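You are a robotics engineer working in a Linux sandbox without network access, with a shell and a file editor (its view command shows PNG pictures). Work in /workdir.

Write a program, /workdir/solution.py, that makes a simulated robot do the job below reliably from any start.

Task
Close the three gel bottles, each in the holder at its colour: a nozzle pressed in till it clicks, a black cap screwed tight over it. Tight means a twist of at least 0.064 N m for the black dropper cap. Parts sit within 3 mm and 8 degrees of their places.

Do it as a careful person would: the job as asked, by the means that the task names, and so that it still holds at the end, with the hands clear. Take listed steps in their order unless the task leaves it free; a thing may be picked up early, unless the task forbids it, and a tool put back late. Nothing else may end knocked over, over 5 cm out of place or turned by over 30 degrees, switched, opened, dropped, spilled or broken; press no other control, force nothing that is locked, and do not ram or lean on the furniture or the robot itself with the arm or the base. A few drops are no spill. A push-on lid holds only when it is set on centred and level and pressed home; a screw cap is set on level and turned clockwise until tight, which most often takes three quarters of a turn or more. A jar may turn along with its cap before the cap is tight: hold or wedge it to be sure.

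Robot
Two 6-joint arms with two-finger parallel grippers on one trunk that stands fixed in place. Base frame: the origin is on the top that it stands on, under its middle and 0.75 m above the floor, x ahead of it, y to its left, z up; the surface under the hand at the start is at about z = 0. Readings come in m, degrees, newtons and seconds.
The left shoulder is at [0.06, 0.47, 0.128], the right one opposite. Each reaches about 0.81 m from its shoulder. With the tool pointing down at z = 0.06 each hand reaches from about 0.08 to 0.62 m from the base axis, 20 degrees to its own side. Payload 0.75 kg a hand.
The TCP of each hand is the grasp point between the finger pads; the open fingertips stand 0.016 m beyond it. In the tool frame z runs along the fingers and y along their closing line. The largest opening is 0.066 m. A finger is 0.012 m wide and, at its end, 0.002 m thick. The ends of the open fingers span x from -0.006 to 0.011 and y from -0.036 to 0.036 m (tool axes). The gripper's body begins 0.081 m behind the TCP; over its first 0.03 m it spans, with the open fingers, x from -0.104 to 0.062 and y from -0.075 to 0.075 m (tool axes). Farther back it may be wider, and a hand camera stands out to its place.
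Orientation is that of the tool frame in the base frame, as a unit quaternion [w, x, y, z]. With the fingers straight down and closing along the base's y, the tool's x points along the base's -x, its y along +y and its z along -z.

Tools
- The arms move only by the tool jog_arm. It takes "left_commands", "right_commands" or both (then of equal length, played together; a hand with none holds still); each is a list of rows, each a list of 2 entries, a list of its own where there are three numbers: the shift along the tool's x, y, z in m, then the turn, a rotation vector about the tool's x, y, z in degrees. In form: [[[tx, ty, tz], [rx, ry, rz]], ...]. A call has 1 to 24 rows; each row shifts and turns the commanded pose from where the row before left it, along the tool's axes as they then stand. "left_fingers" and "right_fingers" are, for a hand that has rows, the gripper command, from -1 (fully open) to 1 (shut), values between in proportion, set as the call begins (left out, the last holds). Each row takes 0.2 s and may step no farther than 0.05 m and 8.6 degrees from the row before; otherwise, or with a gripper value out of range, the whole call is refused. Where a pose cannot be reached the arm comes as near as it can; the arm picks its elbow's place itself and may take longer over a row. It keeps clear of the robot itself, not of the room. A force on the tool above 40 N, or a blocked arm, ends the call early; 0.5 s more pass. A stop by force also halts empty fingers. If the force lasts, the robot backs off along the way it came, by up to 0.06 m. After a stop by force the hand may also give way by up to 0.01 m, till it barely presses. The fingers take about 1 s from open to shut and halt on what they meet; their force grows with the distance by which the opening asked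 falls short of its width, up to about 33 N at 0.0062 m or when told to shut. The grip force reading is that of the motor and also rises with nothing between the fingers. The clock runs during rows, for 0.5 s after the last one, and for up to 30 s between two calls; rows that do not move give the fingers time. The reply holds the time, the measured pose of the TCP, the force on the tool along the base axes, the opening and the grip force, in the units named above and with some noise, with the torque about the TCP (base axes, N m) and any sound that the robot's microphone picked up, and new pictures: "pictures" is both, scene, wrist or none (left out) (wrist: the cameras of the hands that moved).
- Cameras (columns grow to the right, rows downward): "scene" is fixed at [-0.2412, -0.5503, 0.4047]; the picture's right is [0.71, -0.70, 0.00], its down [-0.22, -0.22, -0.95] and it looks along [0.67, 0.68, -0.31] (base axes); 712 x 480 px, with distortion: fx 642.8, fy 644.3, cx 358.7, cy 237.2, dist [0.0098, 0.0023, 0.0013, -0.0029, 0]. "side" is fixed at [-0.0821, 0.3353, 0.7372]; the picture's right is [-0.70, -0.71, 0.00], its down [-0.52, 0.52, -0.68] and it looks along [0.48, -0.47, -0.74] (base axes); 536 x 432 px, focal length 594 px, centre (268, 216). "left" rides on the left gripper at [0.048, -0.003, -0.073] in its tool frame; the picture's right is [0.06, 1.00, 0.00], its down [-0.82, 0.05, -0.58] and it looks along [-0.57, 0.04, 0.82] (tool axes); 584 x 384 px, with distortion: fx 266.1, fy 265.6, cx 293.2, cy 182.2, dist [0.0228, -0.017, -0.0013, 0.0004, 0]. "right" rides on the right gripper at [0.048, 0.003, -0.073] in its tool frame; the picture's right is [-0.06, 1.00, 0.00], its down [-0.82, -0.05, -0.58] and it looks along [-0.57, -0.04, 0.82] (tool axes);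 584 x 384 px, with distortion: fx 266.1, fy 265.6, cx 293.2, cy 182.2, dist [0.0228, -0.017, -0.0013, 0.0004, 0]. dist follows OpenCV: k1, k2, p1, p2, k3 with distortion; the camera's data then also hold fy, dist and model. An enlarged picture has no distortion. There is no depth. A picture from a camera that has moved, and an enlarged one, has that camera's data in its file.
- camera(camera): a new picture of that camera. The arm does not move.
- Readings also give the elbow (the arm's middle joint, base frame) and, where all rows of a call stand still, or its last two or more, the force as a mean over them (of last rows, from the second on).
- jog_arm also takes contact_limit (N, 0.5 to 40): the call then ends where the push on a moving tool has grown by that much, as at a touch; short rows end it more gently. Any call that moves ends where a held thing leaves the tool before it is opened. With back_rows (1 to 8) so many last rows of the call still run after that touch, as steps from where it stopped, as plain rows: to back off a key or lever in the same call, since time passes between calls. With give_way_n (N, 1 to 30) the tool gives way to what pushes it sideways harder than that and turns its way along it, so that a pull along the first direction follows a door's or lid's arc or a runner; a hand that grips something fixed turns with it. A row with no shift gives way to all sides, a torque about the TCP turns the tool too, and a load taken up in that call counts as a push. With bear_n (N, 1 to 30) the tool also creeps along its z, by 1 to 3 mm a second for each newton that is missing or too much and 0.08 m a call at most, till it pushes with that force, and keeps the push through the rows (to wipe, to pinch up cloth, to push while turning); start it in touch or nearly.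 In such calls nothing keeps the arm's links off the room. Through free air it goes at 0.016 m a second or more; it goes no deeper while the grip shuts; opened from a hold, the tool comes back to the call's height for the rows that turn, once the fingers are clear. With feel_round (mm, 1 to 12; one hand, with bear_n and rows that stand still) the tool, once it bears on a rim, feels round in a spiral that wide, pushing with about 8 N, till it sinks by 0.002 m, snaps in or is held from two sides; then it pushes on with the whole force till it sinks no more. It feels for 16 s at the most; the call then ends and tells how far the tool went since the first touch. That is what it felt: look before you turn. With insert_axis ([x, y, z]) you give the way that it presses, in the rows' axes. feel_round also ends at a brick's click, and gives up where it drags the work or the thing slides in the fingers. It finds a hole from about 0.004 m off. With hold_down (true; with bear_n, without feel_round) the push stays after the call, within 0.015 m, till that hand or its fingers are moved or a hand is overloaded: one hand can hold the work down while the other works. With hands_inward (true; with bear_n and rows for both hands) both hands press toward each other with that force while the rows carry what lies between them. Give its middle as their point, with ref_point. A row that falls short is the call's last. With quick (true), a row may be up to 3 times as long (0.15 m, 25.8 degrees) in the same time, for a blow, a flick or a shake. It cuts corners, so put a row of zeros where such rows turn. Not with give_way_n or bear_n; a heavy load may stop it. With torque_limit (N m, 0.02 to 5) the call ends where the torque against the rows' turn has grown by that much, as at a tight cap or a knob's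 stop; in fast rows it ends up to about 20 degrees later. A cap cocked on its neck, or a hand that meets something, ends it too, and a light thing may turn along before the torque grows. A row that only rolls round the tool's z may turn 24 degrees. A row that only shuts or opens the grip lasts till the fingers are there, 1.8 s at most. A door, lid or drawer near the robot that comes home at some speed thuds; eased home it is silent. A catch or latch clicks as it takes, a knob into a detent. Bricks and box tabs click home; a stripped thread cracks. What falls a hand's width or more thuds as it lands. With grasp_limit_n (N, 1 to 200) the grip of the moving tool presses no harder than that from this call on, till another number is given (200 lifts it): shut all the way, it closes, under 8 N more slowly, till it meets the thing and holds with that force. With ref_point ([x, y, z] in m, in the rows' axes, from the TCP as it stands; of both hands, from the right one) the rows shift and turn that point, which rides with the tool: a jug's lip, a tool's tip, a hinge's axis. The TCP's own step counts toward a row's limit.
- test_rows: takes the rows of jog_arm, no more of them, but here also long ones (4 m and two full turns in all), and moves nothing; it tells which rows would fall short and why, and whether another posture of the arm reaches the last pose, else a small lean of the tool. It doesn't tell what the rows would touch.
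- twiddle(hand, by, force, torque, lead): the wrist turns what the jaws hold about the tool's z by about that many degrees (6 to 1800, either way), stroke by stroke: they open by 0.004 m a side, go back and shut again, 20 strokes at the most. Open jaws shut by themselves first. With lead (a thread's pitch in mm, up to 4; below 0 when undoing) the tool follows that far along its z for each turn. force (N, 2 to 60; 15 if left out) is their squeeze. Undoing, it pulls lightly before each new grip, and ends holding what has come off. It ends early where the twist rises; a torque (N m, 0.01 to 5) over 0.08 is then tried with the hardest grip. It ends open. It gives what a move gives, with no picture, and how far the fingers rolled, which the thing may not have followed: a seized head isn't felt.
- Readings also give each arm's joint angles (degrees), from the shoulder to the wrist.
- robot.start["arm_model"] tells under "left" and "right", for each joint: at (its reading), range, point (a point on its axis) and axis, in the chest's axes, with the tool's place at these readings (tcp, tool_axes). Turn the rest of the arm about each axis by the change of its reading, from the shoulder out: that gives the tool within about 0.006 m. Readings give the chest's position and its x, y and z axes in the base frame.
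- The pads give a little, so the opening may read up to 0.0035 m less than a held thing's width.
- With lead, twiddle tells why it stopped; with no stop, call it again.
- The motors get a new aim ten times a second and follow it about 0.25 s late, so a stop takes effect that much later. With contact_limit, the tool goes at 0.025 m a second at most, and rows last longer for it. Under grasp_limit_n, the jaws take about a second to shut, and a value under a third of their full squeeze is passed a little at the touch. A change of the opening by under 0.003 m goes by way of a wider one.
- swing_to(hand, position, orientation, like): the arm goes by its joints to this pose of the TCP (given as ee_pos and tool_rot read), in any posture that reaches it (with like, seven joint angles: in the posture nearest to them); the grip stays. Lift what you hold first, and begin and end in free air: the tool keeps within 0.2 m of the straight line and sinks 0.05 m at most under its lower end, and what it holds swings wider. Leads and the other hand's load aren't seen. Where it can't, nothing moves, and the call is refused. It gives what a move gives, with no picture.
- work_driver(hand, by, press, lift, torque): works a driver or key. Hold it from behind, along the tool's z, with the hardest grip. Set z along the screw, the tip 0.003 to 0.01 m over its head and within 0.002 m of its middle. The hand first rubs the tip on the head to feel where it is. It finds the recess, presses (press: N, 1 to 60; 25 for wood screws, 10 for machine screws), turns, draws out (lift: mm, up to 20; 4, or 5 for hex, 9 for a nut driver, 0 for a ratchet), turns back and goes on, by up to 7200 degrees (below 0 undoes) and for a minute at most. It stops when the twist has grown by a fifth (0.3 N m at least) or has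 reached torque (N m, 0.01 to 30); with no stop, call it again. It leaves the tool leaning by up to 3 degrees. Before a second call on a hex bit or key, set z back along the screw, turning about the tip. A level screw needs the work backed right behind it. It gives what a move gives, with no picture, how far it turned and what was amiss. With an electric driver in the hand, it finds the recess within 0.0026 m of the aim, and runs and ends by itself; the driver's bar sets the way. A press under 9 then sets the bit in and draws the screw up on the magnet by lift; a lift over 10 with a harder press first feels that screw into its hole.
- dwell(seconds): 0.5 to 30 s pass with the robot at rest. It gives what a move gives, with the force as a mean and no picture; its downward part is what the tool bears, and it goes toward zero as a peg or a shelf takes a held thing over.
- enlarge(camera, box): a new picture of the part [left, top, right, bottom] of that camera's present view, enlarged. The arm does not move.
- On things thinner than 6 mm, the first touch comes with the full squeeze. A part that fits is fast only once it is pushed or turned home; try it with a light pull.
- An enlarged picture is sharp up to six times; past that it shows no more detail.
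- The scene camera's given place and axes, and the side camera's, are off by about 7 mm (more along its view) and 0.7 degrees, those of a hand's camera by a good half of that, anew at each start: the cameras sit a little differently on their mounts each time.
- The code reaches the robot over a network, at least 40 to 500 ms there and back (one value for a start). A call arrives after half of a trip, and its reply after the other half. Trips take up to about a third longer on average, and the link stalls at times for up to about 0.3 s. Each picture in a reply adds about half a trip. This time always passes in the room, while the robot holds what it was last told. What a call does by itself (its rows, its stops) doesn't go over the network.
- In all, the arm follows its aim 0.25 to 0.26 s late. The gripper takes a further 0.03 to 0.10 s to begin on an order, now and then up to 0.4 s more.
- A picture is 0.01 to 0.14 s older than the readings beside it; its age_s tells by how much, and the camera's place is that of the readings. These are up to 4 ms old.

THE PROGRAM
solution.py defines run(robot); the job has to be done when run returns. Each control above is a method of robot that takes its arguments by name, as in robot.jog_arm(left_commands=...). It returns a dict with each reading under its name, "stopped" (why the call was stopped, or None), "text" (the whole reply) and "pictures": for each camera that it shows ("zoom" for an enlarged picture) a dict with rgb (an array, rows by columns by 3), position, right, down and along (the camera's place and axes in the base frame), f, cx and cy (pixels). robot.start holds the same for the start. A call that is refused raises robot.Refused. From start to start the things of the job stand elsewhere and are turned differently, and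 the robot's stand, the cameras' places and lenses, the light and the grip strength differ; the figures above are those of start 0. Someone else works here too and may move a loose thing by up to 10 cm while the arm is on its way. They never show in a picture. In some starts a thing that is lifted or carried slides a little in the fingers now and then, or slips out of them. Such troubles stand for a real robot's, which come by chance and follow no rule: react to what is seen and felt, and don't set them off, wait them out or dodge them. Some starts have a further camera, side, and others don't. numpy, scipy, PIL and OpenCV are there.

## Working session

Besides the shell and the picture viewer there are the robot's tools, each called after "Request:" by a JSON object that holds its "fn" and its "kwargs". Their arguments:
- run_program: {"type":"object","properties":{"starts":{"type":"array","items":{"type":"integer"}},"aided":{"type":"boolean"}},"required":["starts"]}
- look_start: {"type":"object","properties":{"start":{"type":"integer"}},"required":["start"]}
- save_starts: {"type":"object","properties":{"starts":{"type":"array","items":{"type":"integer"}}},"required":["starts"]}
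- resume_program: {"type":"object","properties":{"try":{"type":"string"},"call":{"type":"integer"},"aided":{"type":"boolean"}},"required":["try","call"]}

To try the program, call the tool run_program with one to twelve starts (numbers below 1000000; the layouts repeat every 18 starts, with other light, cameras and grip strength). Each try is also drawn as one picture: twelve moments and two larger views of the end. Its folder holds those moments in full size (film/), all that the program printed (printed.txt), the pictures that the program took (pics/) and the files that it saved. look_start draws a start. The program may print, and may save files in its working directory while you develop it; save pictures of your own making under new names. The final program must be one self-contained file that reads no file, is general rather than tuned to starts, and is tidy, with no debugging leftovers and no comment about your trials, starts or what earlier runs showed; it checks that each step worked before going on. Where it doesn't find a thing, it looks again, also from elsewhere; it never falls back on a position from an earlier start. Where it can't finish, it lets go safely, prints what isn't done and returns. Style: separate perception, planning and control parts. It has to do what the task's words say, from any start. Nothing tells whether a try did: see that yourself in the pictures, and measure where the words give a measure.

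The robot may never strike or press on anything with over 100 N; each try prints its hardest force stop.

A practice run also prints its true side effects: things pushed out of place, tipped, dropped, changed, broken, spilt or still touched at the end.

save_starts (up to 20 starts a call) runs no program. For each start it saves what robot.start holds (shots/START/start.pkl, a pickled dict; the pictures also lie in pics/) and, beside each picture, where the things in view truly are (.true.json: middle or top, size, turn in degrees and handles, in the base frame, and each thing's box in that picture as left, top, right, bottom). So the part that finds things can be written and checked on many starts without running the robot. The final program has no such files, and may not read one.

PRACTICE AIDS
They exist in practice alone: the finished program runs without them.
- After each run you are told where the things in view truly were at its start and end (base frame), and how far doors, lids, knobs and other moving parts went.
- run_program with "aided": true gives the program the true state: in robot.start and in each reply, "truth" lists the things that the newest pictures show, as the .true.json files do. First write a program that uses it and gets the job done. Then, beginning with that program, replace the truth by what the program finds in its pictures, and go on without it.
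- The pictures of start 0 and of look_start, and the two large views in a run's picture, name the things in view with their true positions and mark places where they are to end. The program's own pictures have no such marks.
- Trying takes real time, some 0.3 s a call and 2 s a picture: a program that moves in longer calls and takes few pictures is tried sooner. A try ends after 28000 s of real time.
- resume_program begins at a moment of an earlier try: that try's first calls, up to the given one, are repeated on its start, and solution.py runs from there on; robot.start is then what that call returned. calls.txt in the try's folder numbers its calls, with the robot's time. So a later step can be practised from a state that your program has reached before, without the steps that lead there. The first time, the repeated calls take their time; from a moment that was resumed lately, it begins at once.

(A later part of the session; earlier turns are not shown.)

```bash
cd /workdir; sed -n 380,730p dev/src/20_perception.py
```

```text
                    area = count * np.linalg.norm(np.cross(right - spot, below - spot))
                    if 0.45 < area / (np.pi * DOT_RADIUS ** 2) < 1.7:
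                        dots.append((np.array([POCKET_ALONG[colour], DOT_ACROSS, HOLDER_TOP]), pixel, spot))
        for pair in itertools.combinations(dots, 2):
            points, pixels, spots = map(np.array, zip(*pair))
            span = points[1, 0] - points[0, 0]
            if span and abs(np.linalg.norm(spots[1] - spots[0]) / abs(span) - 1) < 0.13:
                way = (spots[1] - spots[0]) / span
                rotation = about(2, np.arctan2(way[1], way[0]))
                pairs.append(DotPair(view, frame(rotation, spots.mean(0) - rotation @ points.mean(0)), points, pixels))

    def agree(a, b):
        step = difference(a.holder, b.holder)
        return np.linalg.norm(step[:3]) < 0.05 and abs(step[5]) < 15 * DEG

    return max(([pair] + [other for other in pairs if other is not pair and agree(pair, other)] for pair in pairs),
               key=len, default=[])


def dot_matches(pairs, reach):
    points = np.reshape([pair.points for pair in pairs], (-1, 3)).repeat(2, 0)
    pixels = np.reshape([pair.pixels for pair in pairs], (-1, 2)).repeat(2, 0)
    return Matches(points, pixels, np.tile(np.eye(2), (2 * len(pairs), 1)), np.ones(len(points)), reach)


CELL = 4 * MM
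GROUND = np.stack(np.meshgrid(np.arange(-0.04, 0.68, CELL), np.arange(-0.52, 0.52, CELL), [0.0], indexing="ij"),
                  -1)[:, :, 0]


def vote(views, layers, points, doubt=0.5):
    """The mean of each view's layer at a table of points, over the views that see them."""
    total, count = 0.0, doubt
    for view, layer in zip(views, layers):
        pixels = view.project(points)
        seen = view.sees(pixels).reshape(points.shape[:2] + (1,) * (layer.ndim - 2))
        total, count = total + view.sample(layer, pixels) * seen, count + seen
    return np.float32(total / count)


def greyness(view):
    """From 1 on the board and on paper to -1 on the wooden table."""
    red, _, blue = cv2.split(view.image)
    warmth = (red - blue) / (red + blue + 10)
    return np.clip((np.percentile(warmth[view.clear > 0], 85) - warmth) * 12 - 1.2, -1, 1)


def best_border(layer, yaws, inner, outer):
    """The level frame in which a map is highest in one rectangle and lowest in a wider one around it."""
    best = (-np.inf, None)
    for yaw in yaws:
        kernel = np.zeros((161, 161), np.float32)
        for corners, value in ((outer, -1), (inner, 1)):
            cells = apply(level_frame(0, 0, 0, yaw), corners)[:, 1::-1] / CELL + 80
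            cv2.fillConvexPoly(kernel, np.int32(cells * 16), value, shift=4)
        kernel /= np.where(kernel > 0, (kernel > 0).sum(), (kernel < 0).sum())
        scores = cv2.filter2D(layer, -1, kernel, borderType=cv2.BORDER_CONSTANT)
        cell = np.unravel_index(scores.argmax(), scores.shape)
        best = max(best, (scores[cell], level_frame(*GROUND[cell], yaw)), key=lambda found: found[0])
    return best[1]


def find_board(views):
    grey = vote(views, map(greyness, views), GROUND + UP * BOARD_TOP)
    return best_border(grey, np.arange(-130, -49, 2) * DEG, rectangle(0, BOARD_SIZE),
                       rectangle(0, np.add(BOARD_SIZE, 0.03)))


def fixture_score(name, pose, views):
    agreement, weight = sum(support(view, pose, FIXTURE_EDGES[name], 0.5 * MM) for view in views)[:, 0]
    return agreement / (weight + 3)


def fit_fixture(name, pose, views, reaches):
    pose = fit(pose, np.zeros(3), lambda *_: FIXTURE_EDGES[name], views, spread(0.02, 1e-4, 1e-5, 0.1), reaches)
    return level_frame(*pose[:2, 3], 0, heading(pose))


def find_leaflet(views, board):
    """The leaflet stands behind the board; its lower edge shows as a grey strip on the table."""
    paper = vote(views, map(greyness, views), GROUND + UP * LEAFLET_FOOT)
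    paper[apply(inverse(board), GROUND)[..., 1] < BOARD_SIZE[1] / 2] = -1
    width = LEAFLET_SIZE[0]
    pose = best_border(paper, np.arange(-110, -69, 1.5) * DEG, rectangle(0, (width, 0.03), (0, 0.015)),
                       rectangle(0, (width + 0.06, 0.05), (0, 0.005)))
    pose = fit_fixture("leaflet", pose, views, np.array([14, 10, 7, 5, 3]) * MM)
    return pose if fixture_score("leaflet", pose, views) > 0.25 else None


def holder_hulls(holder):
    return [apply(holder, np.vstack([rectangle(z, HOLDER_SIZE) for z in (BOARD_TOP, HOLDER_TOP)]))]


def masked(views, parts):
    """The same pictures without what these parts hide."""
    hulls = [hull for part in parts for hull in apply(part.pose, part.kind.solid.corners)]
    return [view.without(hulls) for view in views]


def track_holder(scene, views):
    """Fit the holder anew, with all that stands in it. Tells whether it was seen."""
    before, fits = scene.holder, []
    for guess in [before] + [pair.holder for pair in holder_dots(views)[:2]]:
        scene.move_holder(guess)
        clear = masked(views, scene.parts)
        pose = fit_fixture("holder", guess, clear, np.array([6, 4, 3, 2, 1, 0.5]) * MM)
        fits.append((fixture_score("holder", pose, clear) + 0.03 * (guess is before), pose))
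    score, pose = max(fits, key=lambda found: found[0])
    scene.move_holder(pose if score > 0.68 else before)
    return score > 0.68


# --------------------------------------------------------------------------------------
# Parts
# --------------------------------------------------------------------------------------

LIKELY = 0.55


def part_scores(part, views, width, shifts=np.zeros((1, 3))):
    """How well the pictures bear out a part at each of these shifts. A nozzle is judged for light and shade alike."""
    scores = []
    for look in [part] + [replace(part, shaded=True)] * (part.kind is NOZZLE and not part.shaded):
        agreement, weight = sum(support(view, part.pose, look.edges(view, part.pose), width, shifts) for view in views)
        scores.append(agreement / (weight + 4))
    return np.mean(scores, 0)


def scan(part, views, across, up, fine=False):
    """The part, shifted to where its edges are borne out best."""
    grain = part.kind.detail * (0.4 if fine else 1)
    shifts = lattice(across, up, 1.8 * grain)
    scores = part_scores(part, views, 1.1 * grain, shifts)
    best = (scores - fine * 12 * np.linalg.norm(shifts, axis=1)).argmax()
    return replace(part, pose=shifted(part.pose, shifts[best]), score=scores[best])


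def refine(part, views, firmness, reaches=(2.5, 1.8, 1.2, 0.8, 0.5)):
    pose = fit(part.pose, UP * part.kind.bulk, part.edges, views, firmness, np.array(reaches) * part.kind.detail)
    if not part.kind.square:
        pose[:3, :3] = align(part.pose[:3, 2], pose[:3, 2]) @ part.pose[:3, :3]
    part = replace(part, pose=pose)
    return replace(part, score=part_scores(part, views, 0.4 * MM)[0])


def in_hand(part, view):
    """Fit a held part, which may have swung or slid between the fingers, most likely downward."""
    part, axes = replace(part, shaded=part.kind is NOZZLE), view.tool[:3, :3]
    pads, grain = apply(view.tool, UP * GRIP_DEPTH), 0.4 * part.kind.detail
    slides = np.array(list(itertools.product(np.arange(-10, 11), [0], np.arange(-8, 19, 2)))) @ axes.T * grain

    def oddness(pose, shifts=np.zeros((1, 3))):
        x, y, z = (apply(pose @ inverse(part.pose), pads) - pads + shifts).T
        return (25 * np.hypot(x, y) + np.maximum(20 * z, -6 * z)
                + 0.4 * np.linalg.norm(difference(pose, part.pose)[3:]))

    found = []
    for cant, swing in np.array(list(itertools.product((-3, 0, 3), range(-30, 31, 3)))) * DEG:
        swung = replace(part, pose=nudged(part.pose, np.r_[0, 0, 0, axes @ (cant, swing, 0)], pads))
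        scores = part_scores(swung, [view], grain, slides) - oddness(swung.pose, slides)
        found.append(replace(swung, pose=shifted(swung.pose, slides[scores.argmax()]), score=scores.max()))
    both = np.kron(np.eye(2), axes)
    firmness = both @ np.diag(np.array([1 * MM, 0.5 * MM, 1 * MM, 2 * DEG, 3 * DEG, 1 * DEG]) ** -2.0) @ both.T
    fits = [refine(guess, [view], firmness, (0.9, 0.7, 0.5)) for guess in sorted(found, key=lambda p: -p.score)[:6]]
    return max(fits, key=lambda fitted: fitted.score - oddness(fitted.pose)[0])


def stand(part, views, floor):
    """Fit a part that stands upright on a floor of known height."""
    pose = level_frame(*part.middle[:2], floor, heading(part.pose))
    part = refine(replace(part, pose=pose), views, spread(5 * MM, 0.05 * DEG, 0.1 * MM, 20 * DEG))
    return replace(part, pose=level_frame(*part.pose[:3, 3], heading(part.pose)))


def settle(part, views, scene):
    """Fit a part freely, and again as standing on its floor if it turns out to be upright."""
    part = refine(part, views, spread(5 * MM, 12 * DEG))
    floors = {scene.floor(part.middle + shift) for shift in lattice(4 * MM, 0, 4 * MM)}
    floor = min(floors, key=lambda z: abs(z - part.pose[2, 3]))
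    if lean(part.pose) < 12 * DEG and abs(floor - part.pose[2, 3]) < 4 * MM:
        standing = stand(part, views, floor)
        return standing if standing.score > part.score - 0.08 else part
    return part


def guesses(kind, colour, spot, floor, upright):
    """The ways in which a part may stand, or else lie or lean, about a spot."""
    if upright:
        angles = [(yaw, 0, 0) for yaw in range(0, 90 if kind.square else 1, 10)]
    else:
        postures = [(90, 0), (90, 25), (90, -25), (60, 0)] if kind.square else [(98, 0), (70, 0)]
        angles = [(yaw, tilt, roll) for yaw in range(0, 360, 15) for tilt, roll in postures]
    for yaw, tilt, roll in np.array(angles) * DEG:
        rotation = about(2, yaw) @ about(1, tilt) @ about(2, roll)
        height = max(floor - 4 * MM, 4 * MM) + kind.radius * np.sin(tilt) + kind.bulk * max(np.cos(tilt), 0)
        yield Part(kind, colour, frame(rotation, np.r_[spot[:2], height] - rotation[:, 2] * kind.bulk))


def best_views(views, spot, radius, count):
    """Near views, from differing sides, that show the room around a spot."""
    around = spot + lattice(radius, 0, radius)
    merits = {view: view.sees(view.project(around)).mean() ** 3 * view.scale(spot) for view in views}
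    chosen = []
    while len(chosen) < count and max(merits.values(), default=0) > 150:
        chosen.append(max(merits, key=merits.get))
        way = unit(chosen[-1].eye - spot)
        merits = {view: merit * min(1.0, 0.4 + np.linalg.norm(unit(view.eye - spot) - way))
                  for view, merit in merits.items() if view is not chosen[-1]}
    return chosen


def examine(kind, colour, spot, views, scene):
    """The pose that best explains the pictures of a spot as showing a part of this kind."""
    views, best = best_views(views, spot, kind.length / 3, 4), Part(kind, colour, np.eye(4))
    floor = min(scene.floor(spot + shift) for shift in lattice(5 * MM, 0, 5 * MM))
    for upright in (True, False):
        if len(views) >= 2 and best.score < kind.sure:
            scanned = sorted((scan(guess, views, 5.5 * kind.detail, 5.5 * MM)
                              for guess in guesses(kind, colour, spot, floor, upright)), key=lambda part: -part.score)
            best = max([best] + [settle(part, views, scene) for part in scanned[:2 if upright else 5]],
                       key=lambda part: part.score)
    return best


def without_specks(layer):
    """A layer without the bright patches that are short in every direction."""
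    ends = np.rint(22 * about(2, np.arange(8) * np.pi / 8)[:, :2, 0]).astype(int)
    lines = [cv2.line(np.zeros((45, 45), np.uint8), 22 - end, 22 + end, 1) for end in ends]
    return np.float32(np.max([cv2.dilate(cv2.erode(layer, line), line[::-1, ::-1]) for line in lines], 0))


def likeness(view, kind, colour):
    """For each pixel, from 0 to 1, how much it looks like a part: coloured, dark, or a pale speck with a shadow."""
    if colour:
        return np.float32(painted(view.image)[colour])
    brightness = view.image.max(2)
    usual = np.median(brightness[view.clear > 0])
    if kind is CAP:
        return np.clip((0.6 - brightness / usual) * 4, 0, 1)
    blue = np.uint8(cv2.GaussianBlur(view.image[..., 2], (0, 0), 0.7))
    pale = view.image.min(2) > np.maximum(0.7 * brightness, 0.6 * usual)
    lit = pale * np.clip((blue / (without_specks(blue) + 5) - 1) * 10, 0, 1)
    shadow = np.clip(((255 - without_specks(255 - blue)) / (np.float32(blue) + 5) - 1) * 8, 0, 1)
    return np.minimum(2 * np.sqrt(cv2.GaussianBlur(lit, (0, 0), 3) * cv2.GaussianBlur(shadow, (0, 0), 4)), 1)


def free_ground(scene, points):
    """Whether a loose part could be at these points."""
    x, y = points[..., 0], points[..., 1]
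    free = (np.hypot(x, y) > 0.07) & (np.hypot(x - 0.04, np.abs(y) - 0.47) > 0.13) & (y > -0.47)
    if scene.leaflet is not None:
        face = apply(inverse(scene.leaflet @ LEAFLET_FACE), points)
        free &= (face[..., 2] > 2 * MM) | (np.abs(face[..., 0]) > LEAFLET_SIZE[0] / 2)
    return free


def spots(kind, colour, views, scene):
    """Places where all pictures show something like a part of this kind, the likeliest first."""
    layers = [likeness(view, kind, colour) for view in views]
    heights = np.linspace(kind.radius - 2 * MM, BOARD_TOP + kind.length / 2, 3)
    votes = np.array([vote(views, layers, GROUND + UP * z, 0.8) ** 2 * free_ground(scene, GROUND + UP * z)
                      for z in heights])
    votes = ndimage.gaussian_filter(votes, (0.6, *[0.6 * kind.radius / CELL] * 2))
    peaks = (votes == ndimage.maximum_filter(votes, (5, *[int(2.5 * kind.radius / CELL) | 1] * 2))) & (votes > 0.02)
    for level, row, column in np.argwhere(peaks)[np.argsort(-votes[peaks])]:
        yield GROUND[row, column] + UP * heights[level]


def find_parts(kind, colour, count, views, scene):
    """Up to count parts of one kind that the scene does not hold yet."""
    views = masked(views, scene.parts)
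    fixtures = holder_hulls(scene.holder) if kind is NOZZLE else []
    if scene.leaflet is not None:
        fixtures.append(apply(scene.leaflet, LEAFLET_CORNERS))
    found = [] if colour else on_seats(kind, views, scene)

    def apart(point):
        return all(np.linalg.norm(point - part.middle) > kind.radius + part.kind.radius - 3 * MM
                   for part in scene.parts + found)

    def merit(part):
        return part.score - 0.2 * any(np.linalg.norm(part.middle - place) < 12 * MM for place in scene.vacant)

    for spot in itertools.islice(filter(apart, spots(kind, colour, [view.without(fixtures) for view in views], scene)),
                                 count + 5):
        if sum(merit(part) > kind.sure - 0.05 for part in found) >= count:
            break
        part = examine(kind, colour, spot, views, scene)
        if part.score > LIKELY and apart(part.middle):
            found.append(part)
    return sorted(found, key=merit, reverse=True)[:count]


def on_seats(kind, views, scene):
    """Parts that lie loose on the stacks which are ready for them."""
    found = []
    for colour in scene.lacking(kind):
        part = Part(kind, None, shifted(scene.seat(kind, colour), UP * kind.loose))
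        near = best_views(views, part.middle + UP * kind.radius, kind.radius / 2, 3)
        if near[1:]:
            found.append(refine(scan(part, near, 2 * MM, 4 * MM), near, spread(2 * MM, 3 * DEG)))
    return [part for part in found if part.score > kind.sure - 0.05]


def confirm(part, views, scene):
    """The part fitted anew from close by, if it is still about where it was thought to be."""
    views, fits = masked(views, [other for other in scene.parts if in_front(other, part, views)]), []
    for shaded in {False, part.kind is NOZZLE}:
        found = scan(replace(part, shaded=shaded), views, 16 * MM, 0, fine=True)
        if part.upright:
            fits.append(stand(found, views, part.pose[2, 3]))
        else:
            fits.append(refine(found, views, spread(3 * MM, 3 * DEG, 0.7 * MM)))
    best = max(fits, key=lambda found: found.score)
    return best if best.score > (0.62 if best.shaded else 0.45) else None


def in_front(other, part, views):
    return other is not part and all(np.linalg.norm(other.middle - view.eye) < np.linalg.norm(part.middle - view.eye)
                                     for view in views)


def track_stack(scene, colour, view):
    """Fit the bottle of a stack anew from above, as it has some play in its pocket. Tells whether it was seen."""
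    stack = scene.stacks[colour]
    bottle = replace(stack[0], kind=BOTTLE_WITH_NOZZLE if stack[1:] else BOTTLE, sunk=45 * MM)
    bottle = stand(scan(bottle, [view], 4 * MM, 0), [view], POCKET_FLOOR)
    if bottle.score > 0.45:
        for part in stack:
            part.pose = shifted(bottle.pose, UP * part.kind.seat)
    return bottle.score > 0.45


def stands(bottle, views):
    """False if the pictures show well that a bottle is not in its pocket."""
    body = bottle.pose[:3, 3] + UP * 50 * MM
    pixels = [(view, view.project(body + lattice(8 * MM, 0, 4 * MM))[None]) for view in views]
    shares = [view.sample(np.float32(painted(view.image)[bottle.colour]), at).mean()
              for view, at in pixels if view.sees(at).all()]
    return len(shares) < 2 or max(shares) > 0.15


def review(scene, views, held=None):
    """Bring the scene up to date: find the holder again, check what stands in it, and look for missing parts."""
    if track_holder(scene, views):
        for stack in scene.stacks.values():
            if stack and not stands(stack[0], views):
                stack.clear()
    for kind, colour, count in scene.missing(held):
        scene.loose += find_parts(kind, colour, count, views, scene)
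```

```bash
cd /workdir; cat dev/xlog.py dev/off.py dev/build.py dev/surveys.py; ls runs | tail -40
```

```text
# ---------------------------------------------------------------- development logging
def d6(a, b):
    d = difference(a, b); return np.r_[d[:3] * 1000, d[3:] / DEG].round(1)
R = [None]
def tag(): return f"{R[0].n:4d} {R[0].last.get('clock', 0):6.0f}"
def spy(owner, name, after=None, before=None):
    plain = owner[name] if isinstance(owner, dict) else getattr(owner, name)
    def wrapped(*a, **k):
        keep = before(*a, **k) if before else None
        out = plain(*a, **k)
        if after: after(out, keep, *a, **k)
        return out
    owner.__setitem__(name, wrapped) if isinstance(owner, dict) else setattr(owner, name, wrapped)
G = globals()
def pos(p): return f"{p} {(p.middle * 1000).round()} lean {lean(p.pose) / DEG:.0f} sc {p.score:.2f}"
spy(G, 'in_hand', lambda out, keep, part, view: say(tag(), '  in_hand', d6(inverse(view.tool) @ out.pose, inverse(view.tool) @ part.pose), f'{out.score:.2f}', 'foot', ((inverse(view.tool) @ out.pose)[:3, 3] * 1000).round(1), 'op', round(view.opening * 1000, 1)))
spy(G, 'confirm', lambda out, keep, part, views, scene: say(tag(), '  confirm', part, len(views), *((d6(out.pose, part.pose), f'{out.score:.2f}') if out else ('GONE',))))
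spy(G, 'track_holder', lambda out, keep, scene, views: say(tag(), '  holder', out, d6(scene.holder, keep), f"{fixture_score('holder', scene.holder, masked(views, scene.parts)):.2f}"), lambda scene, views: scene.holder)
spy(G, 'track_stack', lambda out, keep, scene, c, view: say(tag(), '  stack', out, d6(scene.stacks[c][0].pose, keep), 'vs pocket', d6(scene.stacks[c][0].pose, scene.seat(BOTTLE, c))[:2]), lambda scene, c, view: scene.stacks[c][0].pose)
spy(G, 'review', lambda out, keep, scene, views, held=None: say(tag(), 'review', len(views), '; '.join(pos(p) for p in scene.loose if p not in keep), 'missing', [(k.name, c, n) for k, c, n in scene.missing(held)], 'cpu', round(time.process_time())), lambda scene, *a: list(scene.loose))
spy(Calibration, 'solve', lambda out, keep, c: say(tag(), 'calibration', bool(out), round(c.agreement(), 2) if 'board' in c.places else None, [(m.errors / DEG).round(1) for m in c.models.values()], 'leaflet', out and out.leaflet is not None))
spy(Arm, 'trim', lambda out, keep, arm, point, target, *a: say(tag(), '  trim', keep[0], '->', ((apply(arm.pose, point) - target) * 1000).round(1), 'calls', R[0].n - keep[1]), lambda arm, point, target, *a: (((apply(arm.pose, point) - target) * 1000).round(1), R[0].n))
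J = [None]
def rel(arm, what):
    job = J[0]; h = job.hold; txt = ''
    if h:
        P = arm.pose @ h.pose; seats = [job.scene.seat(h.part.kind, c) for c in job.scene.lacking(h.part.kind)]
        s = min(seats, key=lambda s: np.linalg.norm((s - P)[:2, 3]))
        txt = f"foot {((P - s)[:3, 3] * 1000).round(1) if np.linalg.norm((s - P)[:2, 3]) < .015 else (P[:3, 3] * 1000).round(1)} lean {lean(P) / DEG:.1f}"
    say(tag(), '  ' + what, txt, 'op', round(arm.opening * 1000, 1), 'F', arm.reply[arm.side + '_force'], arm.reply.get('heard') or '')
spy(Arm, 'press', lambda out, keep, arm, f, **k: rel(arm, f'press {f}'))
spy(Arm, 'lower', lambda out, keep, arm, d: rel(arm, f'lower {d * 1000:.1f}'))
spy(Arm, 'grip', lambda out, keep, arm, o, f=200: o == 0 and rel(arm, 'shut'))
spy(Arm, 'steady_twist', lambda out, keep, arm: say(tag(), '  steady', round(out, 3)))
spy(Arm, 'jog', lambda out, keep, arm, *a, **k: (arm.reply['stopped'] or arm.reply.get('heard')) and say(tag(), '  !!', arm.side, arm.reply['stopped'], arm.reply.get('heard')))
spy(Job, 'stroke', lambda out, keep, job, room, tw, st: (say(tag(), '  stroke', out[0], round(out[1] / DEG), 'of', round(room / DEG), 'med', round(np.median(tw), 3), ' '.join(f'{t * 100:.0f}' for t in tw[keep:][-12:]), 'tilt', round((np.pi - lean(job.hold.arm.pose)) / DEG, 1)), rel(job.hold.arm, 'end')), lambda job, room, tw, st: len(tw))
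def cap_seen(out, keep, part, views, *a):
    job = J[0]
    if job.hold and job.hold.engaged and len(views) == 2:
        s = min((job.scene.seat(CAP, c) for c in job.scene.lacking(CAP)), key=lambda s: np.linalg.norm((s - out.pose)[:2, 3]))
        say(tag(), '  cap seen', d6(out.pose, part.pose), f'{out.score:.2f}', 'vs seat', ((out.pose - s)[:3, 3] * 1000).round(1))
spy(G, 'refine', cap_seen)
spy(Job, 'look_closer', lambda out, keep, job, p: say(tag(), 'closer', d6(p.pose, keep), pos(p)), lambda job, p: p.pose)
def on_pick(job, part, move):
    checkpoint(job, R[0], str(R[0].n))
    say(tag(), 'PICK', pos(part), move.side, f'slant {move.slant / DEG:.0f} cost {move.cost:.1f}', 'last' if move.last else f'to {(move.target[:3, 3] * 1000).round()} lean {lean(move.target) / DEG:.0f}')
spy(Job, 'grasp', before=on_pick)
spy(Job, 'release', lambda out, keep, job, pile: say(tag(), 'PUT' if pile is job.scene.loose else 'DONE', [len(s) for s in job.scene.stacks.values()]))
spy(Job, 'recover', before=lambda job, thorough: say(tag(), 'RECOVER', thorough, job.focus, job.hold and job.hold.part))
spy(Job, 'let_go', before=lambda job: say(tag(), 'LET GO'))
plain_print = print
def print(*a):
    say(tag(), 'PRINT', *a); plain_print(*a)
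spy(Job, '__init__', lambda out, keep, job, robot: J.__setitem__(0, job))
plain_run = run
RESUME = None
def run(robot):
    R[0] = robot = Proxy(robot)
    try:
        if RESUME:
            job = J[0] = restore(RESUME, robot); job.variants = itertools.cycle(SWEEP_VARIANTS[1:] + SWEEP_VARIANTS[:1])
            job.work(); job.retire()
            print(job.undone())
        else: plain_run(robot)
    except Exception:
        say(traceback.format_exc()); plain_print(traceback.format_exc()[-400:])
    say(tag(), 'END cpu', round(time.process_time()))
def true_of(name, point):
    T = [t for t in R[0].last.get('truth') or [] if name in t['name'] and 'centre' in t]
    return min(T, key=lambda t: np.linalg.norm(np.array(t['centre']) - point)) if T else None
def true_err(part):
    c = apply(part.pose, UP * part.kind.length / 2)
    t = true_of({'cap': 'cap', 'nozzle': 'nozzle', 'bottle': 'bottle'}[part.kind.name], c)
    return (c - t['centre']) * 1000 if t else np.full(3, np.nan)
def seat_truth(out, keep, job, colour, *a):
    if R[0].last.get('truth'):
        e = true_err(job.hold.located()); st = job.scene.stacks[colour]; t = true_of('holder', job.scene.holder[:3, 3])
        f = true_err(st[0]) if st else (job.scene.holder[:3, 3] + UP * .022 - t['centre']) * 1000 if t and 'centre' in t else np.zeros(3)
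        Rt = job.hold.arm.pose[:3, :3]
        say(tag(), '  TRUE', job.hold.part.kind.name, 'part', e.round(1), 'seat', f.round(1), 'rel(tool)', ((e - f) @ Rt).round(1))
spy(Job, 'sight_seat', seat_truth)

import io, weakref
CASES = open('cases.pkl', 'wb')
def seen_view(out, keep, arm):
    out.n = R[0].n; IMAGES[id(out.image)] = ((R[0].n, arm.side),)
spy(Arm, 'look', seen_view)
def case(name):
    def dump(*a, **k):
        f = io.BytesIO(); CasePick(f).dump(a); pickle.dump((R[0].n, name, None, f.getvalue()), CASES); CASES.flush()
    spy(G, name, before=dump)
for name in ('track_holder', 'confirm', 'review', 'in_hand', 'track_stack'): case(name)
import sys,pickle,glob,time; sys.path.insert(0,'/workdir/dev')
from sol import *
def crop(v,p,size=200,span=None,draw=True):
    c=v.project(p.middle); half=(span or p.kind.length*.75)*v.scale(p.middle); k=size/2/half
    A=np.array([[k,0,size/2-k*c[0]],[0,k,size/2-k*c[1]]]); im=cv2.warpAffine(v.image,A,(size,size),flags=cv2.INTER_CUBIC).clip(0,255).astype(np.uint8)
    for p in ([p] if draw is True else draw or []):
        E=p.edges(v,p.pose); px,n=v.edge_pixels(p.pose,E)
        for i in range(len(px)):
            a,w=support(v,p.pose,E[[i]],.4e-3)[:,0]; u=px[i]*k+A[:,2]
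            col=(0,0,255) if w==0 else (0,255,0) if a/w>.5 else (255,255,0) if a/w>0 else (255,0,255)
            cv2.circle(im,(int(u[0]*16),int(u[1]*16)),16,col,-1,cv2.LINE_AA,4)
    return im
def sheet(ims,cols,name='/workdir/dev/m.png',scale=1):
    ims=[np.clip(i,0,255).astype(np.uint8) for i in ims]
    while len(ims)%cols: ims.append(ims[0]*0)
    im=np.vstack([np.hstack(ims[i:i+cols]) for i in range(0,len(ims),cols)])[...,::-1]
    cv2.imwrite(name,cv2.resize(im,None,fx=scale,fy=scale,interpolation=cv2.INTER_AREA))
def views_of(L,models,lo=1,hi=10**9):
    out=[]
    for n,name,kw,r in L:
        if lo<=n<=hi and name!='start' and 'clock' in r:
            for s in SIDES:
                if s in r.get('pictures',{}):
                    v=View(unpack(r),s); v.n=n; v.truth=r.get('truth'); out.append(models[s].place(v) if models else v)
    return out
def truths(L):
    T={}
    for n,name,kw,r in L:
        for t in r.get('truth') or []: T.setdefault((t['name'],tuple(np.round(t['centre'],2))),t)
    return list(T.values())
import glob,sys
def source(): return ''.join(open(f).read() for f in sorted(glob.glob('/workdir/dev/src/*.py')))
if __name__=='__main__':
    H=open('/workdir/dev/harness.py').read()
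    open('/workdir/dev/sol.py','w').write(source()+H.replace("LOG = open('log.txt', 'w')","LOG = None"))
    if len(sys.argv)>1:
        open('/workdir/solution.py','w').write(source()+(H+open(sys.argv[1]).read() if sys.argv[1]!='final' else ''))
from off import *
import t_cal
def raw(run):
    if run[-12:-9] in ('006','007'):
        return t_cal.load(run+'/log.pkl')
    L=read_log(run+'/log.pkl'); start=unpack(L[0][3]); models={s:ArmModel(start,s) for s in SIDES}
    V=views_of(L,None)[:20]
    return models,V,truths([l for l in L if l[0]<=V[-1].n])
def get(run):
    models,poses,sc,G=restore('/workdir/dev/sv/'+run[-12:]+'.pkl',None)
    _,views,truth=raw(run)
    for v,P in zip(views,poses): models[v.side].place(v); v.pose=P
    for t in truth: t['at']=apply(inverse(G),t['centre'])
    return models,views,sc,truth
RUNS=[r for p in ('006_*','007_*','008_start216','015_*','017_start7[23][0347]') for r in sorted(glob.glob('/workdir/runs/'+p))]
if __name__=='__main__':
    os.makedirs('/workdir/dev/sv',exist_ok=True)
    for run in [r for r in RUNS if not os.path.exists('/workdir/dev/sv/'+r[-12:]+'.pkl')][int(sys.argv[1])::2]:
        models,views,truth=raw(run); c=Calibration(models,views); sc=c.solve()
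        t=[t for t in truth if 'board' in t['name']]
        if sc is None or not t: print(run,'skip',sc is None); continue
        t=t[0]; G=level_frame(*t['centre'][:2],0,t['yaw']*DEG)@inverse(sc.board)
        for kind,col,n in sc.missing():
            if kind is not NOZZLE: sc.loose+=find_parts(kind,col,n,views,sc)
        with open('/workdir/dev/sv/'+run[-12:]+'.pkl','wb') as f: Pick(f).dump((0,(models,[v.pose for v in views],sc,G)))
        print(run[-12:],round(c.agreement(),2),[round(p.score,2) for p in sc.loose],flush=True)
010_start227
010_start233
011_start216
011_start227
011_start230
011_start233
012_start216
012_start227
012_start230
012_start233
013_start227
014_start227
015_start361
015_start363
015_start367
015_start370
015_start371
015_start374
016_start367
016_start370
016_start371
017_start720
017_start723
017_start727
017_start730
017_start731
017_start734
019_start901
019_start902
019_start904
019_start905
019_start906
019_start908
019_start909
019_start912
019_start913
019_start914
019_start915
019_start916
020_start9
```

```bash
cd /workdir; for s in 908 909 912; do echo == $s; grep -E 'PRINT|DONE|PUT|PICK|!!|review|RECOVER|closer|Traceback|LET GO' runs/019_start$s/log.txt | cut -c1-220 | head -42; done
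```

```text
== 908
  43    110 review 20 red bottle [205. 199.  39.] lean 0 sc 0.84; green bottle [476. 173.  29.] lean 59 sc 0.71; blue bottle [307. 263.  39.] lean 0 sc 0.82; cap [165. -29.  26.] lean 0 sc 0.98; cap [ 291. -165.   26.] l
  43    110 PICK red bottle [205. 199.  39.] lean 0 sc 0.84 left slant 0 cost 0.2 last
  73    188 DONE [1, 0, 0]
  73    188 PICK blue bottle [307. 263.  39.] lean 0 sc 0.82 left slant 0 cost 0.4 last
 109    248 DONE [1, 0, 1]
 116    267 closer [ 0.4  0.1 -0.7  1.1 -2.   1.3] green bottle [476. 173.  29.] lean 57 sc 0.58
 116    267 PICK green bottle [476. 173.  29.] lean 57 sc 0.58 left slant 56 cost 4.1 to [300. 160.   9.] lean 0
 125    293   !! left stopped in row 8 (left hand): the held thing left the tool; the commanded pose is now the measured one None
 125    293 PRINT Looking again: the left arm stopped: stopped in row 8 (left hand): the held thing left the tool; the commanded pose is now the measured one.
 125    293 RECOVER False [0.48 0.17 0.03] green bottle
 138    323 review 4 green bottle [465. 132.  20.] lean 88 sc 0.56 missing [] cpu 73
 144    348 closer [-2.3  0.1  3.   4.4 -2.1  2.4] green bottle [464. 133.  21.] lean 91 sc 0.58
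 144    348 PRINT Looking again: there is no way to grip a bottle.
 144    348 RECOVER True None None
 173    425 review 14  missing [] cpu 83
 180    445 PRINT Looking again: the green bottle is not where it was.
 180    445 RECOVER True [0.46 0.13 0.02] None
 218    539 review 18  missing [('bottle', 'green', 1)] cpu 105
 218    539 PRINT Looking again: a bottle is missing.
 218    539 RECOVER True None None
 252    637 review 16 green bottle [463. 133.  21.] lean 92 sc 0.66 missing [] cpu 121
 259    670 PRINT Looking again: the green bottle is not where it was.
 259    670 RECOVER True [0.46 0.13 0.02] None
 297    766 review 18 green bottle [464. 132.  22.] lean 90 sc 0.67 missing [] cpu 142
 304    797 PRINT Looking again: the green bottle is not where it was.
 304    797 RECOVER True [0.46 0.13 0.02] None
 342    890 review 18  missing [('bottle', 'green', 1)] cpu 164
 342    890 PRINT Looking again: a bottle is missing.
 342    890 RECOVER True None None
 376    988 review 16 green bottle [463. 133.  21.] lean 91 sc 0.67 missing [] cpu 179
 383   1020 PRINT Looking again: the green bottle is not where it was.
 383   1020 RECOVER True [0.46 0.13 0.02] None
 421   1116 review 18 green bottle [464. 132.  22.] lean 91 sc 0.71 missing [] cpu 200
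 428   1147 PRINT Looking again: the green bottle is not where it was.
 428   1147 RECOVER True [0.46 0.13 0.02] None
 466   1240 review 18  missing [('bottle', 'green', 1)] cpu 220
 466   1240 PRINT Looking again: a bottle is missing.
 466   1240 RECOVER True None None
 500   1338 review 16 green bottle [465. 133.  20.] lean 87 sc 0.70 missing [] cpu 236
 500   1338 PICK nozzle [341. -27.  22.] lean 0 sc 0.72 left slant 0 cost 2.0 last
 528   1405   !! left None snap
 532   1410 DONE [2, 0, 1]
== 909
  43    123 review 20 red bottle [ 77. 148.  22.] lean 88 sc 0.72; green bottle [324. 244.  39.] lean 0 sc 0.85; blue bottle [267. 269.  39.] lean 0 sc 0.86; cap [ 267. -142.   26.] lean 0 sc 0.98; cap [300. -96.  26.] l
  43    123 PICK blue bottle [267. 269.  39.] lean 0 sc 0.86 left slant 0 cost 0.2 last
  70    209 DONE [0, 0, 1]
  70    209 PICK green bottle [324. 244.  39.] lean 0 sc 0.85 left slant 0 cost 0.2 last
 109    285 DONE [0, 1, 1]
 115    302 closer [ 0.4 -2.1  1.8  8.9 -0.3 -0.6] red bottle [ 77. 146.  23.] lean 89 sc 0.69
 115    302 PRINT Looking again: there is no way to grip a bottle.
 115    302 RECOVER False None None
 145    392 review 14  missing [] cpu 56
 152    416 closer [-0.1 -0.2  0.   0.1 -0.1 -0.2] red bottle [ 77. 146.  23.] lean 89 sc 0.69
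 152    416 PRINT Looking again: there is no way to grip a bottle.
 152    416 RECOVER True None None
 181    500 review 14  missing [] cpu 67
 188    524 closer [ 0.  -0.4 -0.7 -0.2  0.7 -0.4] red bottle [ 77. 146.  23.] lean 89 sc 0.72
 188    524 PRINT Looking again: there is no way to grip a bottle.
 188    524 RECOVER True None None
 221    618 review 16  missing [] cpu 74
 228    644 closer [-0.1  0.4  0.7  0.4 -0.5  0.4] red bottle [ 77. 146.  23.] lean 89 sc 0.70
 228    644 PRINT Looking again: there is no way to grip a bottle.
 228    644 RECOVER True None None
 258    729 review 14  missing [] cpu 81
 265    753 closer [ 0.1  0.4  0.2  0.1 -0.5  0.2] red bottle [ 77. 147.  23.] lean 90 sc 0.66
 265    753 PRINT Looking again: there is no way to grip a bottle.
 265    753 RECOVER True None None
 294    837 review 14  missing [] cpu 92
 301    862 closer [ 0.  -0.2 -0.  -0.1  0.1 -0. ] red bottle [ 77. 146.  24.] lean 89 sc 0.69
 301    862 PRINT Looking again: there is no way to grip a bottle.
 301    862 RECOVER True None None
 334    960 review 16  missing [] cpu 103
 341    985 closer [-0.1  0.1 -0.2  0.   0.1  0.1] red bottle [ 77. 146.  23.] lean 89 sc 0.70
 341    985 PRINT Looking again: there is no way to grip a bottle.
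 341    985 RECOVER True None None
 371   1074 review 14  missing [] cpu 114
 378   1098 closer [ 0.1 -0.5 -0.4 -0.3  0.9 -0.4] red bottle [ 77. 146.  23.] lean 89 sc 0.71
 378   1098 PRINT Looking again: there is no way to grip a bottle.
 378   1098 RECOVER True None None
 407   1178 review 14  missing [] cpu 120
 414   1204 closer [-0.1  0.5  0.1  0.1 -0.6  0.4] red bottle [ 77. 146.  23.] lean 89 sc 0.68
 414   1204 PRINT Looking again: there is no way to grip a bottle.
 414   1204 RECOVER True None None
 447   1301 review 16  missing [] cpu 131
 454   1326 closer [ 0.  -0.3  0.2  0.4  0.1 -0.4] red bottle [ 77. 146.  23.] lean 89 sc 0.72
== 912
  43    112 review 20 red bottle [181. 222.  39.] lean 0 sc 0.90; green bottle [397. 157.  39.] lean 0 sc 0.78; blue bottle [302. 306.  22.] lean 89 sc 0.61; cap [ 316. -208.   26.] lean 0 sc 0.98; cap [ 368. -123.   26.
  43    112 PICK red bottle [181. 222.  39.] lean 0 sc 0.90 left slant 0 cost 0.2 last
  76    196 DONE [1, 0, 0]
  76    196 PICK green bottle [397. 157.  39.] lean 0 sc 0.78 left slant 0 cost 0.1 last
 108    253 DONE [1, 1, 0]
 114    269 closer [   1.7  -57.1   -1.7 -108.9   -7.7  139. ] blue bottle [301. 309.  21.] lean 88 sc 0.61
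 114    269 PRINT Looking again: there is no way to grip a bottle.
 114    269 RECOVER False None None
 143    347 review 14  missing [] cpu 70
 150    368 closer [ 0.4  0.1  1.7 -0.8 -5.   0.1] blue bottle [301. 309.  22.] lean 89 sc 0.73
 150    368 PRINT Looking again: there is no way to grip a bottle.
 150    368 RECOVER True None None
 180    442 review 14  missing [] cpu 77
 187    463 closer [-0.1 -0.3  0.3  0.2 -0.6  0.1] blue bottle [301. 308.  22.] lean 88 sc 0.70
 187    463 PRINT Looking again: there is no way to grip a bottle.
 187    463 RECOVER True None None
 220    547 review 16  missing [] cpu 85
 227    569 closer [ 0.1  0.2  0.1 -0.2 -0.2 -0.1] blue bottle [301. 309.  23.] lean 89 sc 0.72
 227    569 PRINT Looking again: there is no way to grip a bottle.
 227    569 RECOVER True None None
 256    643 review 14  missing [] cpu 91
 263    664 closer [-0.1 -0.1 -0.1  0.2  1.1  0.3] blue bottle [301. 308.  23.] lean 88 sc 0.69
 263    664 PRINT Looking again: there is no way to grip a bottle.
 263    664 RECOVER True None None
 293    742 review 14  missing [] cpu 102
 300    763 closer [-0.2  0.  -0.5  0.3  1.3 -0.3] blue bottle [301. 308.  22.] lean 88 sc 0.72
 300    763 PRINT Looking again: there is no way to grip a bottle.
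 300    763 RECOVER True None None
 333    848 review 16  missing [] cpu 110
 340    870 closer [ 0.1 -0.2  0.9 -0.1 -3.6 -0.1] blue bottle [301. 308.  23.] lean 88 sc 0.72
 340    870 PRINT Looking again: there is no way to grip a bottle.
 340    870 RECOVER True None None
 369    944 review 14  missing [] cpu 116
 376    964 closer [ 0.1  0.1 -0.5 -0.2  1.1  0.4] blue bottle [301. 308.  22.] lean 88 sc 0.70
 376    964 PRINT Looking again: there is no way to grip a bottle.
 376    964 RECOVER True None None
 406   1039 review 14  missing [] cpu 123
 413   1060 closer [ 0.1  0.1  0.1 -0.5 -0.3 -0.1] blue bottle [301. 308.  22.] lean 89 sc 0.71
 413   1060 PRINT Looking again: there is no way to grip a bottle.
 413   1060 RECOVER True None None
 446   1144 review 16  missing [] cpu 130
 453   1166 closer [-0.   0.1  0.1 -0.   0.4  0. ] blue bottle [301. 309.  22.] lean 89 sc 0.70
```

```bash
cd /workdir; cat dev/harness.py; for s in 913; do echo == $s; grep -E 'PRINT|DONE|PUT|PICK|!!|review|RECOVER|closer|Traceback|LET GO' runs/019_start$s/log.txt | cut -c1-220 | head -42; done
```

```text
# ---------------------------------------------------------------- development harness
import pickle, os, time, json, traceback, glob
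np.set_printoptions(precision=2, suppress=True, linewidth=170)
KIND = {k.name: k for k in (BOTTLE, NOZZLE, CAP)}
LOG = open('log.txt', 'w')
def say(*a):
    __import__("builtins").print(*a, file=LOG, flush=True)
class Proxy:
    def __init__(self, robot, n0=0):
        self.robot, self.start, self.Refused, self.n = robot, robot.start, robot.Refused, n0
        self.f = open('log.pkl', 'wb'); self.truth = {}; self.keep('start', {}, robot.start)
    def keep(self, name, kw, r):
        slim = dict(r)
        if r.get('pictures'):
            slim['pictures'] = {c: dict(p, rgb=cv2.imencode('.png', np.asarray(p['rgb'], np.uint8), [cv2.IMWRITE_PNG_COMPRESSION, 1])[1]) for c, p in r['pictures'].items()}
        pickle.dump((self.n, name, kw, slim), self.f); self.f.flush(); self.last = r
    def __getattr__(self, name):
        def call(**kw):
            r = getattr(self.robot, name)(**kw); self.n += 1; self.keep(name, kw, r); return r
        return call
class Pick(pickle.Pickler):
    def persistent_id(self, o):
        if isinstance(o, Kind): return ('kind', o.name)
        if isinstance(o, Proxy): return ('robot', 0)
        if isinstance(o, type) and globals().get(o.__name__) is o and o.__module__ == Kind.__module__: return ('class', o.__name__)
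    def reducer_override(self, o):
        if type(o).__module__ == Kind.__module__ and not isinstance(o, type):
            return copy.copyreg._reconstructor if False else __import__('copyreg')._reconstructor, (type(o), object, None), o.__dict__
        return NotImplemented
def checkpoint(job, robot, tag):
    with open(f'ck_{tag}.pkl', 'wb') as f: Pick(f).dump((robot.n, job))
    say('checkpoint', tag, 'call', robot.n, 'clock', robot.last.get('clock'), 'cpu', round(time.process_time()))
def restore(path, robot):
    class Un(pickle.Unpickler):
        def persistent_load(self, p):
            return KIND[p[1]] if p[0] == 'kind' else robot if p[0] == 'robot' else globals()[p[1]]
    n, job = Un(open(path, 'rb')).load()
    if robot is not None: robot.n = n
    return job
def read_log(path):
    out = []
    with open(path, 'rb') as f:
        while True:
            try: n, name, kw, r = pickle.load(f)
            except (EOFError, pickle.UnpicklingError): return out
            out.append((n, name, kw, r))
def unpack(r):
    return dict(r, pictures={c: dict(p, rgb=cv2.imdecode(p['rgb'], 1)) for c, p in r['pictures'].items()})
IMAGES = {}
class CasePick(Pick):
    def persistent_id(self, o):
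        if isinstance(o, np.ndarray) and o.shape[:2] == (384, 584):
            return ('image', IMAGES[id(o)][0]) if o.ndim == 3 else ('mask', cv2.imencode('.png', o)[1].tobytes())
        if isinstance(o, Kind) and o is not KIND[o.name]: return ('kind', 'bwn')
        return super().persistent_id(o)
def read_cases(run, names=None):
    import io
    L = {n: r for n, name, kw, r in read_log(run + '/log.pkl')}; cache = {}
    class Un(pickle.Unpickler):
        def persistent_load(self, p):
            if p[0] == 'image':
                if p[1] not in cache: cache[p[1]] = View(unpack(L[p[1][0]]), p[1][1]).image
                return cache[p[1]]
            if p[0] == 'mask': return cv2.imdecode(np.frombuffer(p[1], np.uint8), 0)
            return BOTTLE_WITH_NOZZLE if p == ('kind', 'bwn') else KIND[p[1]] if p[0] == 'kind' else globals()[p[1]]
    for n, name, _, blob in read_log(run + '/cases.pkl'):
        if names is None or name in names:
            if len(cache) > 70: cache.clear()
            yield n, name, Un(io.BytesIO(blob)).load(), L[n].get('truth')
== 913
  43    123 review 20 red bottle [ 91. 180.  39.] lean 0 sc 0.87; green bottle [326.  96.  39.] lean 0 sc 0.76; blue bottle [218. 236.  39.] lean 0 sc 0.90; cap [ 200. -207.   26.] lean 0 sc 0.98; cap [ 171. -163.   26.]
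  43    123 PICK green bottle [326.  96.  39.] lean 0 sc 0.76 left slant 0 cost 0.1 last
  72    208 DONE [0, 1, 0]
  72    208 PICK red bottle [ 91. 180.  39.] lean 0 sc 0.87 left slant 0 cost 0.2 last
 100    262 DONE [1, 1, 0]
 100    262 PICK blue bottle [218. 236.  39.] lean 0 sc 0.90 left slant 0 cost 0.4 last
 112    291   !! left stopped in row 19 (left hand): the held thing left the tool; the commanded pose is now the measured one None
 112    291 PRINT Looking again: the left arm stopped: stopped in row 19 (left hand): the held thing left the tool; the commanded pose is now the measured one.
 112    291 RECOVER False [ 0.16 -0.07  0.13] blue bottle
 126    328 review 4  missing [('bottle', 'blue', 1)] cpu 88
 126    328 PRINT Looking again: a bottle is missing.
 126    328 RECOVER True None None
 156    430 review 14 blue bottle [228. -14.  28.] lean 93 sc 0.55 missing [] cpu 102
 162    458 closer [ 0.3 -3.2  1.6 -7.1  0.  -2.6] blue bottle [229. -16.  29.] lean 93 sc 0.66
 162    458 PRINT Looking again: there is no way to grip a bottle.
 162    458 RECOVER True None None
 193    549 review 14  missing [] cpu 112
 199    568 closer [-55.8   0.2  -3.   -9.6  10.  179.1] blue bottle [233. -16.  30.] lean 87 sc 0.61
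 199    568 PRINT Looking again: there is no way to grip a bottle.
 199    568 RECOVER True None None
 234    673 review 16  missing [] cpu 123
 240    692 closer [-1.7  0.7 -2.3  1.5 -1.9  0.4] blue bottle [231. -15.  28.] lean 85 sc 0.67
 240    692 PRINT Looking again: there is no way to grip a bottle.
 240    692 RECOVER True None None
 271    783 review 14  missing [] cpu 134
 277    802 closer [-0.   0.6 -0.6  2.7 -1.1 -0.7] blue bottle [231. -15.  28.] lean 84 sc 0.65
 277    802 PRINT Looking again: there is no way to grip a bottle.
 277    802 RECOVER True None None
 308    893 review 14  missing [] cpu 145
 314    912 closer [ 0.2 -0.1  0.2 -1.1 -0.4 -0.2] blue bottle [231. -15.  29.] lean 84 sc 0.68
 314    912 PRINT Looking again: there is no way to grip a bottle.
 314    912 RECOVER True None None
 349   1016 review 16  missing [] cpu 155
 355   1035 closer [-0.3 -0.5  0.2 -1.6  1.4  1. ] blue bottle [231. -15.  28.] lean 85 sc 0.63
 355   1035 PRINT Looking again: there is no way to grip a bottle.
 355   1035 RECOVER True None None
 386   1126 review 14  missing [] cpu 165
 392   1144 closer [ 0.1  0.7 -0.5  1.6 -1.  -1. ] blue bottle [231. -15.  28.] lean 84 sc 0.66
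 392   1144 PRINT Looking again: there is no way to grip a bottle.
 392   1144 RECOVER True None None
 423   1235 review 14  missing [] cpu 175
 429   1254 closer [ 0.1 -1.2  0.6 -2.1 -0.2  0.8] blue bottle [231. -16.  29.] lean 84 sc 0.73
```

```bash
cd /workdir; python3 dev/build.py; cat dev/t.py | head -60; cat dev/t_drop.py; cat dev/t_plan.py; cat dev/t_parts.py
```

```text
from t_drop import *
bad=sorted(sum((eval(open(f).read().split('bad')[-1]) for f in ('dev/o1.txt','dev/o2.txt')),[])); print(len(bad))
def roll(p): return wrap(np.arctan2(p.pose[2,1],p.pose[2,0]),np.pi/2)/DEG
sheet([draw(D[n][2],D[n][3],[f'{n} {(D[n][3].middle*1000).round()}',f'lean {lean(D[n][3].pose)/DEG:.0f} roll {roll(D[n][3]):.0f}']) for n in bad[:48]],8,scale=.75)
from drops import *
D=restore('dev/drops.pkl',None); parked={s:frame(DOWN,(.24,g*.4,.26)) for s,g in zip(SIDES,(1,-1))}
def draw(sc,p,txt):
    im=np.full((300,300,3),235,np.uint8); c=p.middle
    def poly(P,col,fill=True):
        u=np.int32(np.c_[150-(P[:,1]-c[1])*1200,150-(P[:,0]-c[0])*1200]*16); h=cv2.convexHull(u)
        cv2.fillConvexPoly(im,h,col,cv2.LINE_AA,4) if fill else cv2.polylines(im,[h],True,col,1,cv2.LINE_AA,4)
    poly(apply(sc.board,rectangle(0,BOARD_SIZE)),(190,190,190)); poly(apply(sc.board,rectangle(0,RACK_SIZE,(0,RACK_AHEAD))),(90,110,140)); poly(apply(sc.holder,rectangle(0,HOLDER_SIZE)),(255,255,255)); poly(ring(0,.052),(60,60,60))
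    for x in POCKET_ALONG.values(): poly(apply(sc.holder,rectangle(0,(POCKET_WIDTH,)*2,(x,POCKET_ACROSS))),(0,0,0),False)
    if sc.leaflet is not None: poly(apply(sc.leaflet,LEAFLET_CORNERS),(250,240,200))
    for q in sorted(sc.parts,key=lambda q:q.middle[2]):
        for h in apply(q.pose,q.kind.solid.corners): poly(h,(230,40,40) if q is p else {BOTTLE:(40,150,40),CAP:(0,0,0),NOZZLE:(200,200,60)}[q.kind]); poly(h,(0,0,0),False)
    for k,t in enumerate(txt): cv2.putText(im,t,(3,14+16*k),0,.45,(0,0,200),1)
    return im
if __name__=='__main__':
    which=eval(sys.argv[1]); bad=[]
    for n in which:
        i,how,sc,p=D[n]; models=C[F[i]][0]; t0=time.process_time()
        if p.upright and abs(p.pose[2,3]-sc.floor(p.middle))<.002: p.pose=level_frame(*p.pose[:3,3],heading(p.pose))
        m=Planner(models,sc,p,p.colour,parked).next_move() or sc.seated(p)
        if m and len(sys.argv)>2: print(n,"ok",m.side,round(m.slant/DEG),"h",(apply(m.grip,UP*GRIP_DEPTH)*1000).round(),"op",round(m.opening*1000),"cost",round(m.cost,1),"to lean",round(lean(m.target)/DEG),round(time.process_time()-t0),flush=True)
        if not m: bad.append(n); print(n,how,(p.middle*1000).round(),round(lean(p.pose)/DEG),round(time.process_time()-t0),flush=True)
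    print('bad',bad)
from off import *
C=pickle.load(open('dev/t_cal.pkl','rb')); F=sorted(C)
for i in map(int,sys.argv[1:]):
    models,_,old=C[F[i]]; sc=Scene(old.holder,old.board,old.leaflet); sc.loose=[Part(KIND[k],c,p,s) for k,c,p,s in pickle.load(open(f'dev/parts_{i}.pkl','rb'))]
    sc.loose=[p for p in sc.loose if p.middle[1]>-.45]
    parked={s:frame(DOWN,(.24,g*.4,.26)) for s,g in zip(SIDES,(1,-1))}; out=[]; t0=time.process_time()
    for kind in KINDS:
        for c,p in zip(sc.lacking(kind),[p for p in sc.loose if p.kind is kind]):
            c=p.colour or c; seat=sc.seat(kind,c); txt=kind.name[0]+':'
            for n in range(4):
                P=Planner(models,sc,p,c,parked); m=P.next_move()
                if m is None: txt+='NONE'; break
                g=grip_pose(kind,np.array(m.slant)); a=p.pose@frame(about(2,m.spin))@g; b=m.target@g; M=models[m.side]
                load=apply(inverse(g),kind.solid.corners[:,::4].reshape(-1,3))
                r=route(M,Room(sc,[p]),M.joints(shifted(a,UP*HOVER)),M.joints(shifted(b,UP*HOVER)),kind.width,load)
                txt+=f"{m.side[0]}{m.cost:.1f}"+(f"/{m.slant/DEG:.0f}>{lean(m.target)/DEG:.0f}" if not m.last else '')+('' if r else 'NOROUTE')+('' if P.resting_place(m.side,g) is not None else 'NOREST')+','
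                p.pose=m.target if lean(m.target)>.5 else level_frame(*m.target[:3,3],heading(m.target))
                if m.last:
                    if kind is CAP: txt+=str((np.array(stroke_range(M,Room(sc,[p]+sc.stacks[c]),M.joints(b),ready_opening(CAP)))/DEG).round().astype(int))
                    break
            p.pose=seat; sc.loose.remove(p); sc.stacks[c].append(p); out.append(txt)
    print(F[i][14:17],' '.join(out),round(time.process_time()-t0),flush=True)
import sys,pickle,glob,time; sys.path.insert(0,'/workdir/dev')
from t_cal import *
C=pickle.load(open('dev/t_cal.pkl','rb')); F=sorted(C)
def get(f):
    _,views,truth=load(f); models,poses,sc=C[f]
    for v,P in zip(views,poses): models[v.side].place(v); v.pose=P
    return models,views,sc,truth
def gauge(sc,truth):
    t=[t for t in truth if 'board' in t['name']][0]; h=[t for t in truth if 'holder' in t['name']][0]
    return level_frame(*t['centre'][:2],0,t['yaw']*DEG)@inverse(sc.board)
def report(parts,truth,G):
    out=[]
    for t in truth:
        if not any(k in t['name'] for k in('gel','nozzle','cap')): continue
        c=[p for p in parts if p.kind.name in t['name'] and (p.colour or '') in t['name']]
        p=min(c,key=lambda p:np.linalg.norm(apply(G@p.pose,UP*p.kind.length/2)-t['centre']),default=None)
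        e=(apply(G@p.pose,UP*p.kind.length/2)-t['centre'])*1000 if p else np.ones(3)*999
        bad=np.linalg.norm(e)>4 or abs(lean(p.pose)/DEG-t['tilt'])>5
        out.append(f"{t['name'].split()[-1][0]}{p.score if p else 0:.2f}"+(f"/{t['tilt']}:{lean(p.pose)/DEG if p else 0:.0f}" if t['tilt'] or bad else '')+(f" BAD{e.round(0)}" if bad else ''))
    return ' '.join(out)
if __name__=='__main__':
    res={}
    for i in map(int,sys.argv[1:]):
        f=F[i]; models,views,sc,truth=get(f); t0=time.process_time()
        for kind,col,n in [(BOTTLE,c,1) for c in COLOURS]+[(CAP,None,3),(NOZZLE,None,3)]: sc.parts+=find_parts(kind,col,n,views,sc)
        print(i,report(sc.parts,truth,gauge(sc,truth)),'t',round(time.process_time()-t0,1),flush=True)
        pickle.dump([(p.kind.name,p.colour,p.pose,p.score) for p in sc.parts],open(f'dev/parts_{i}.pkl','wb'))
```

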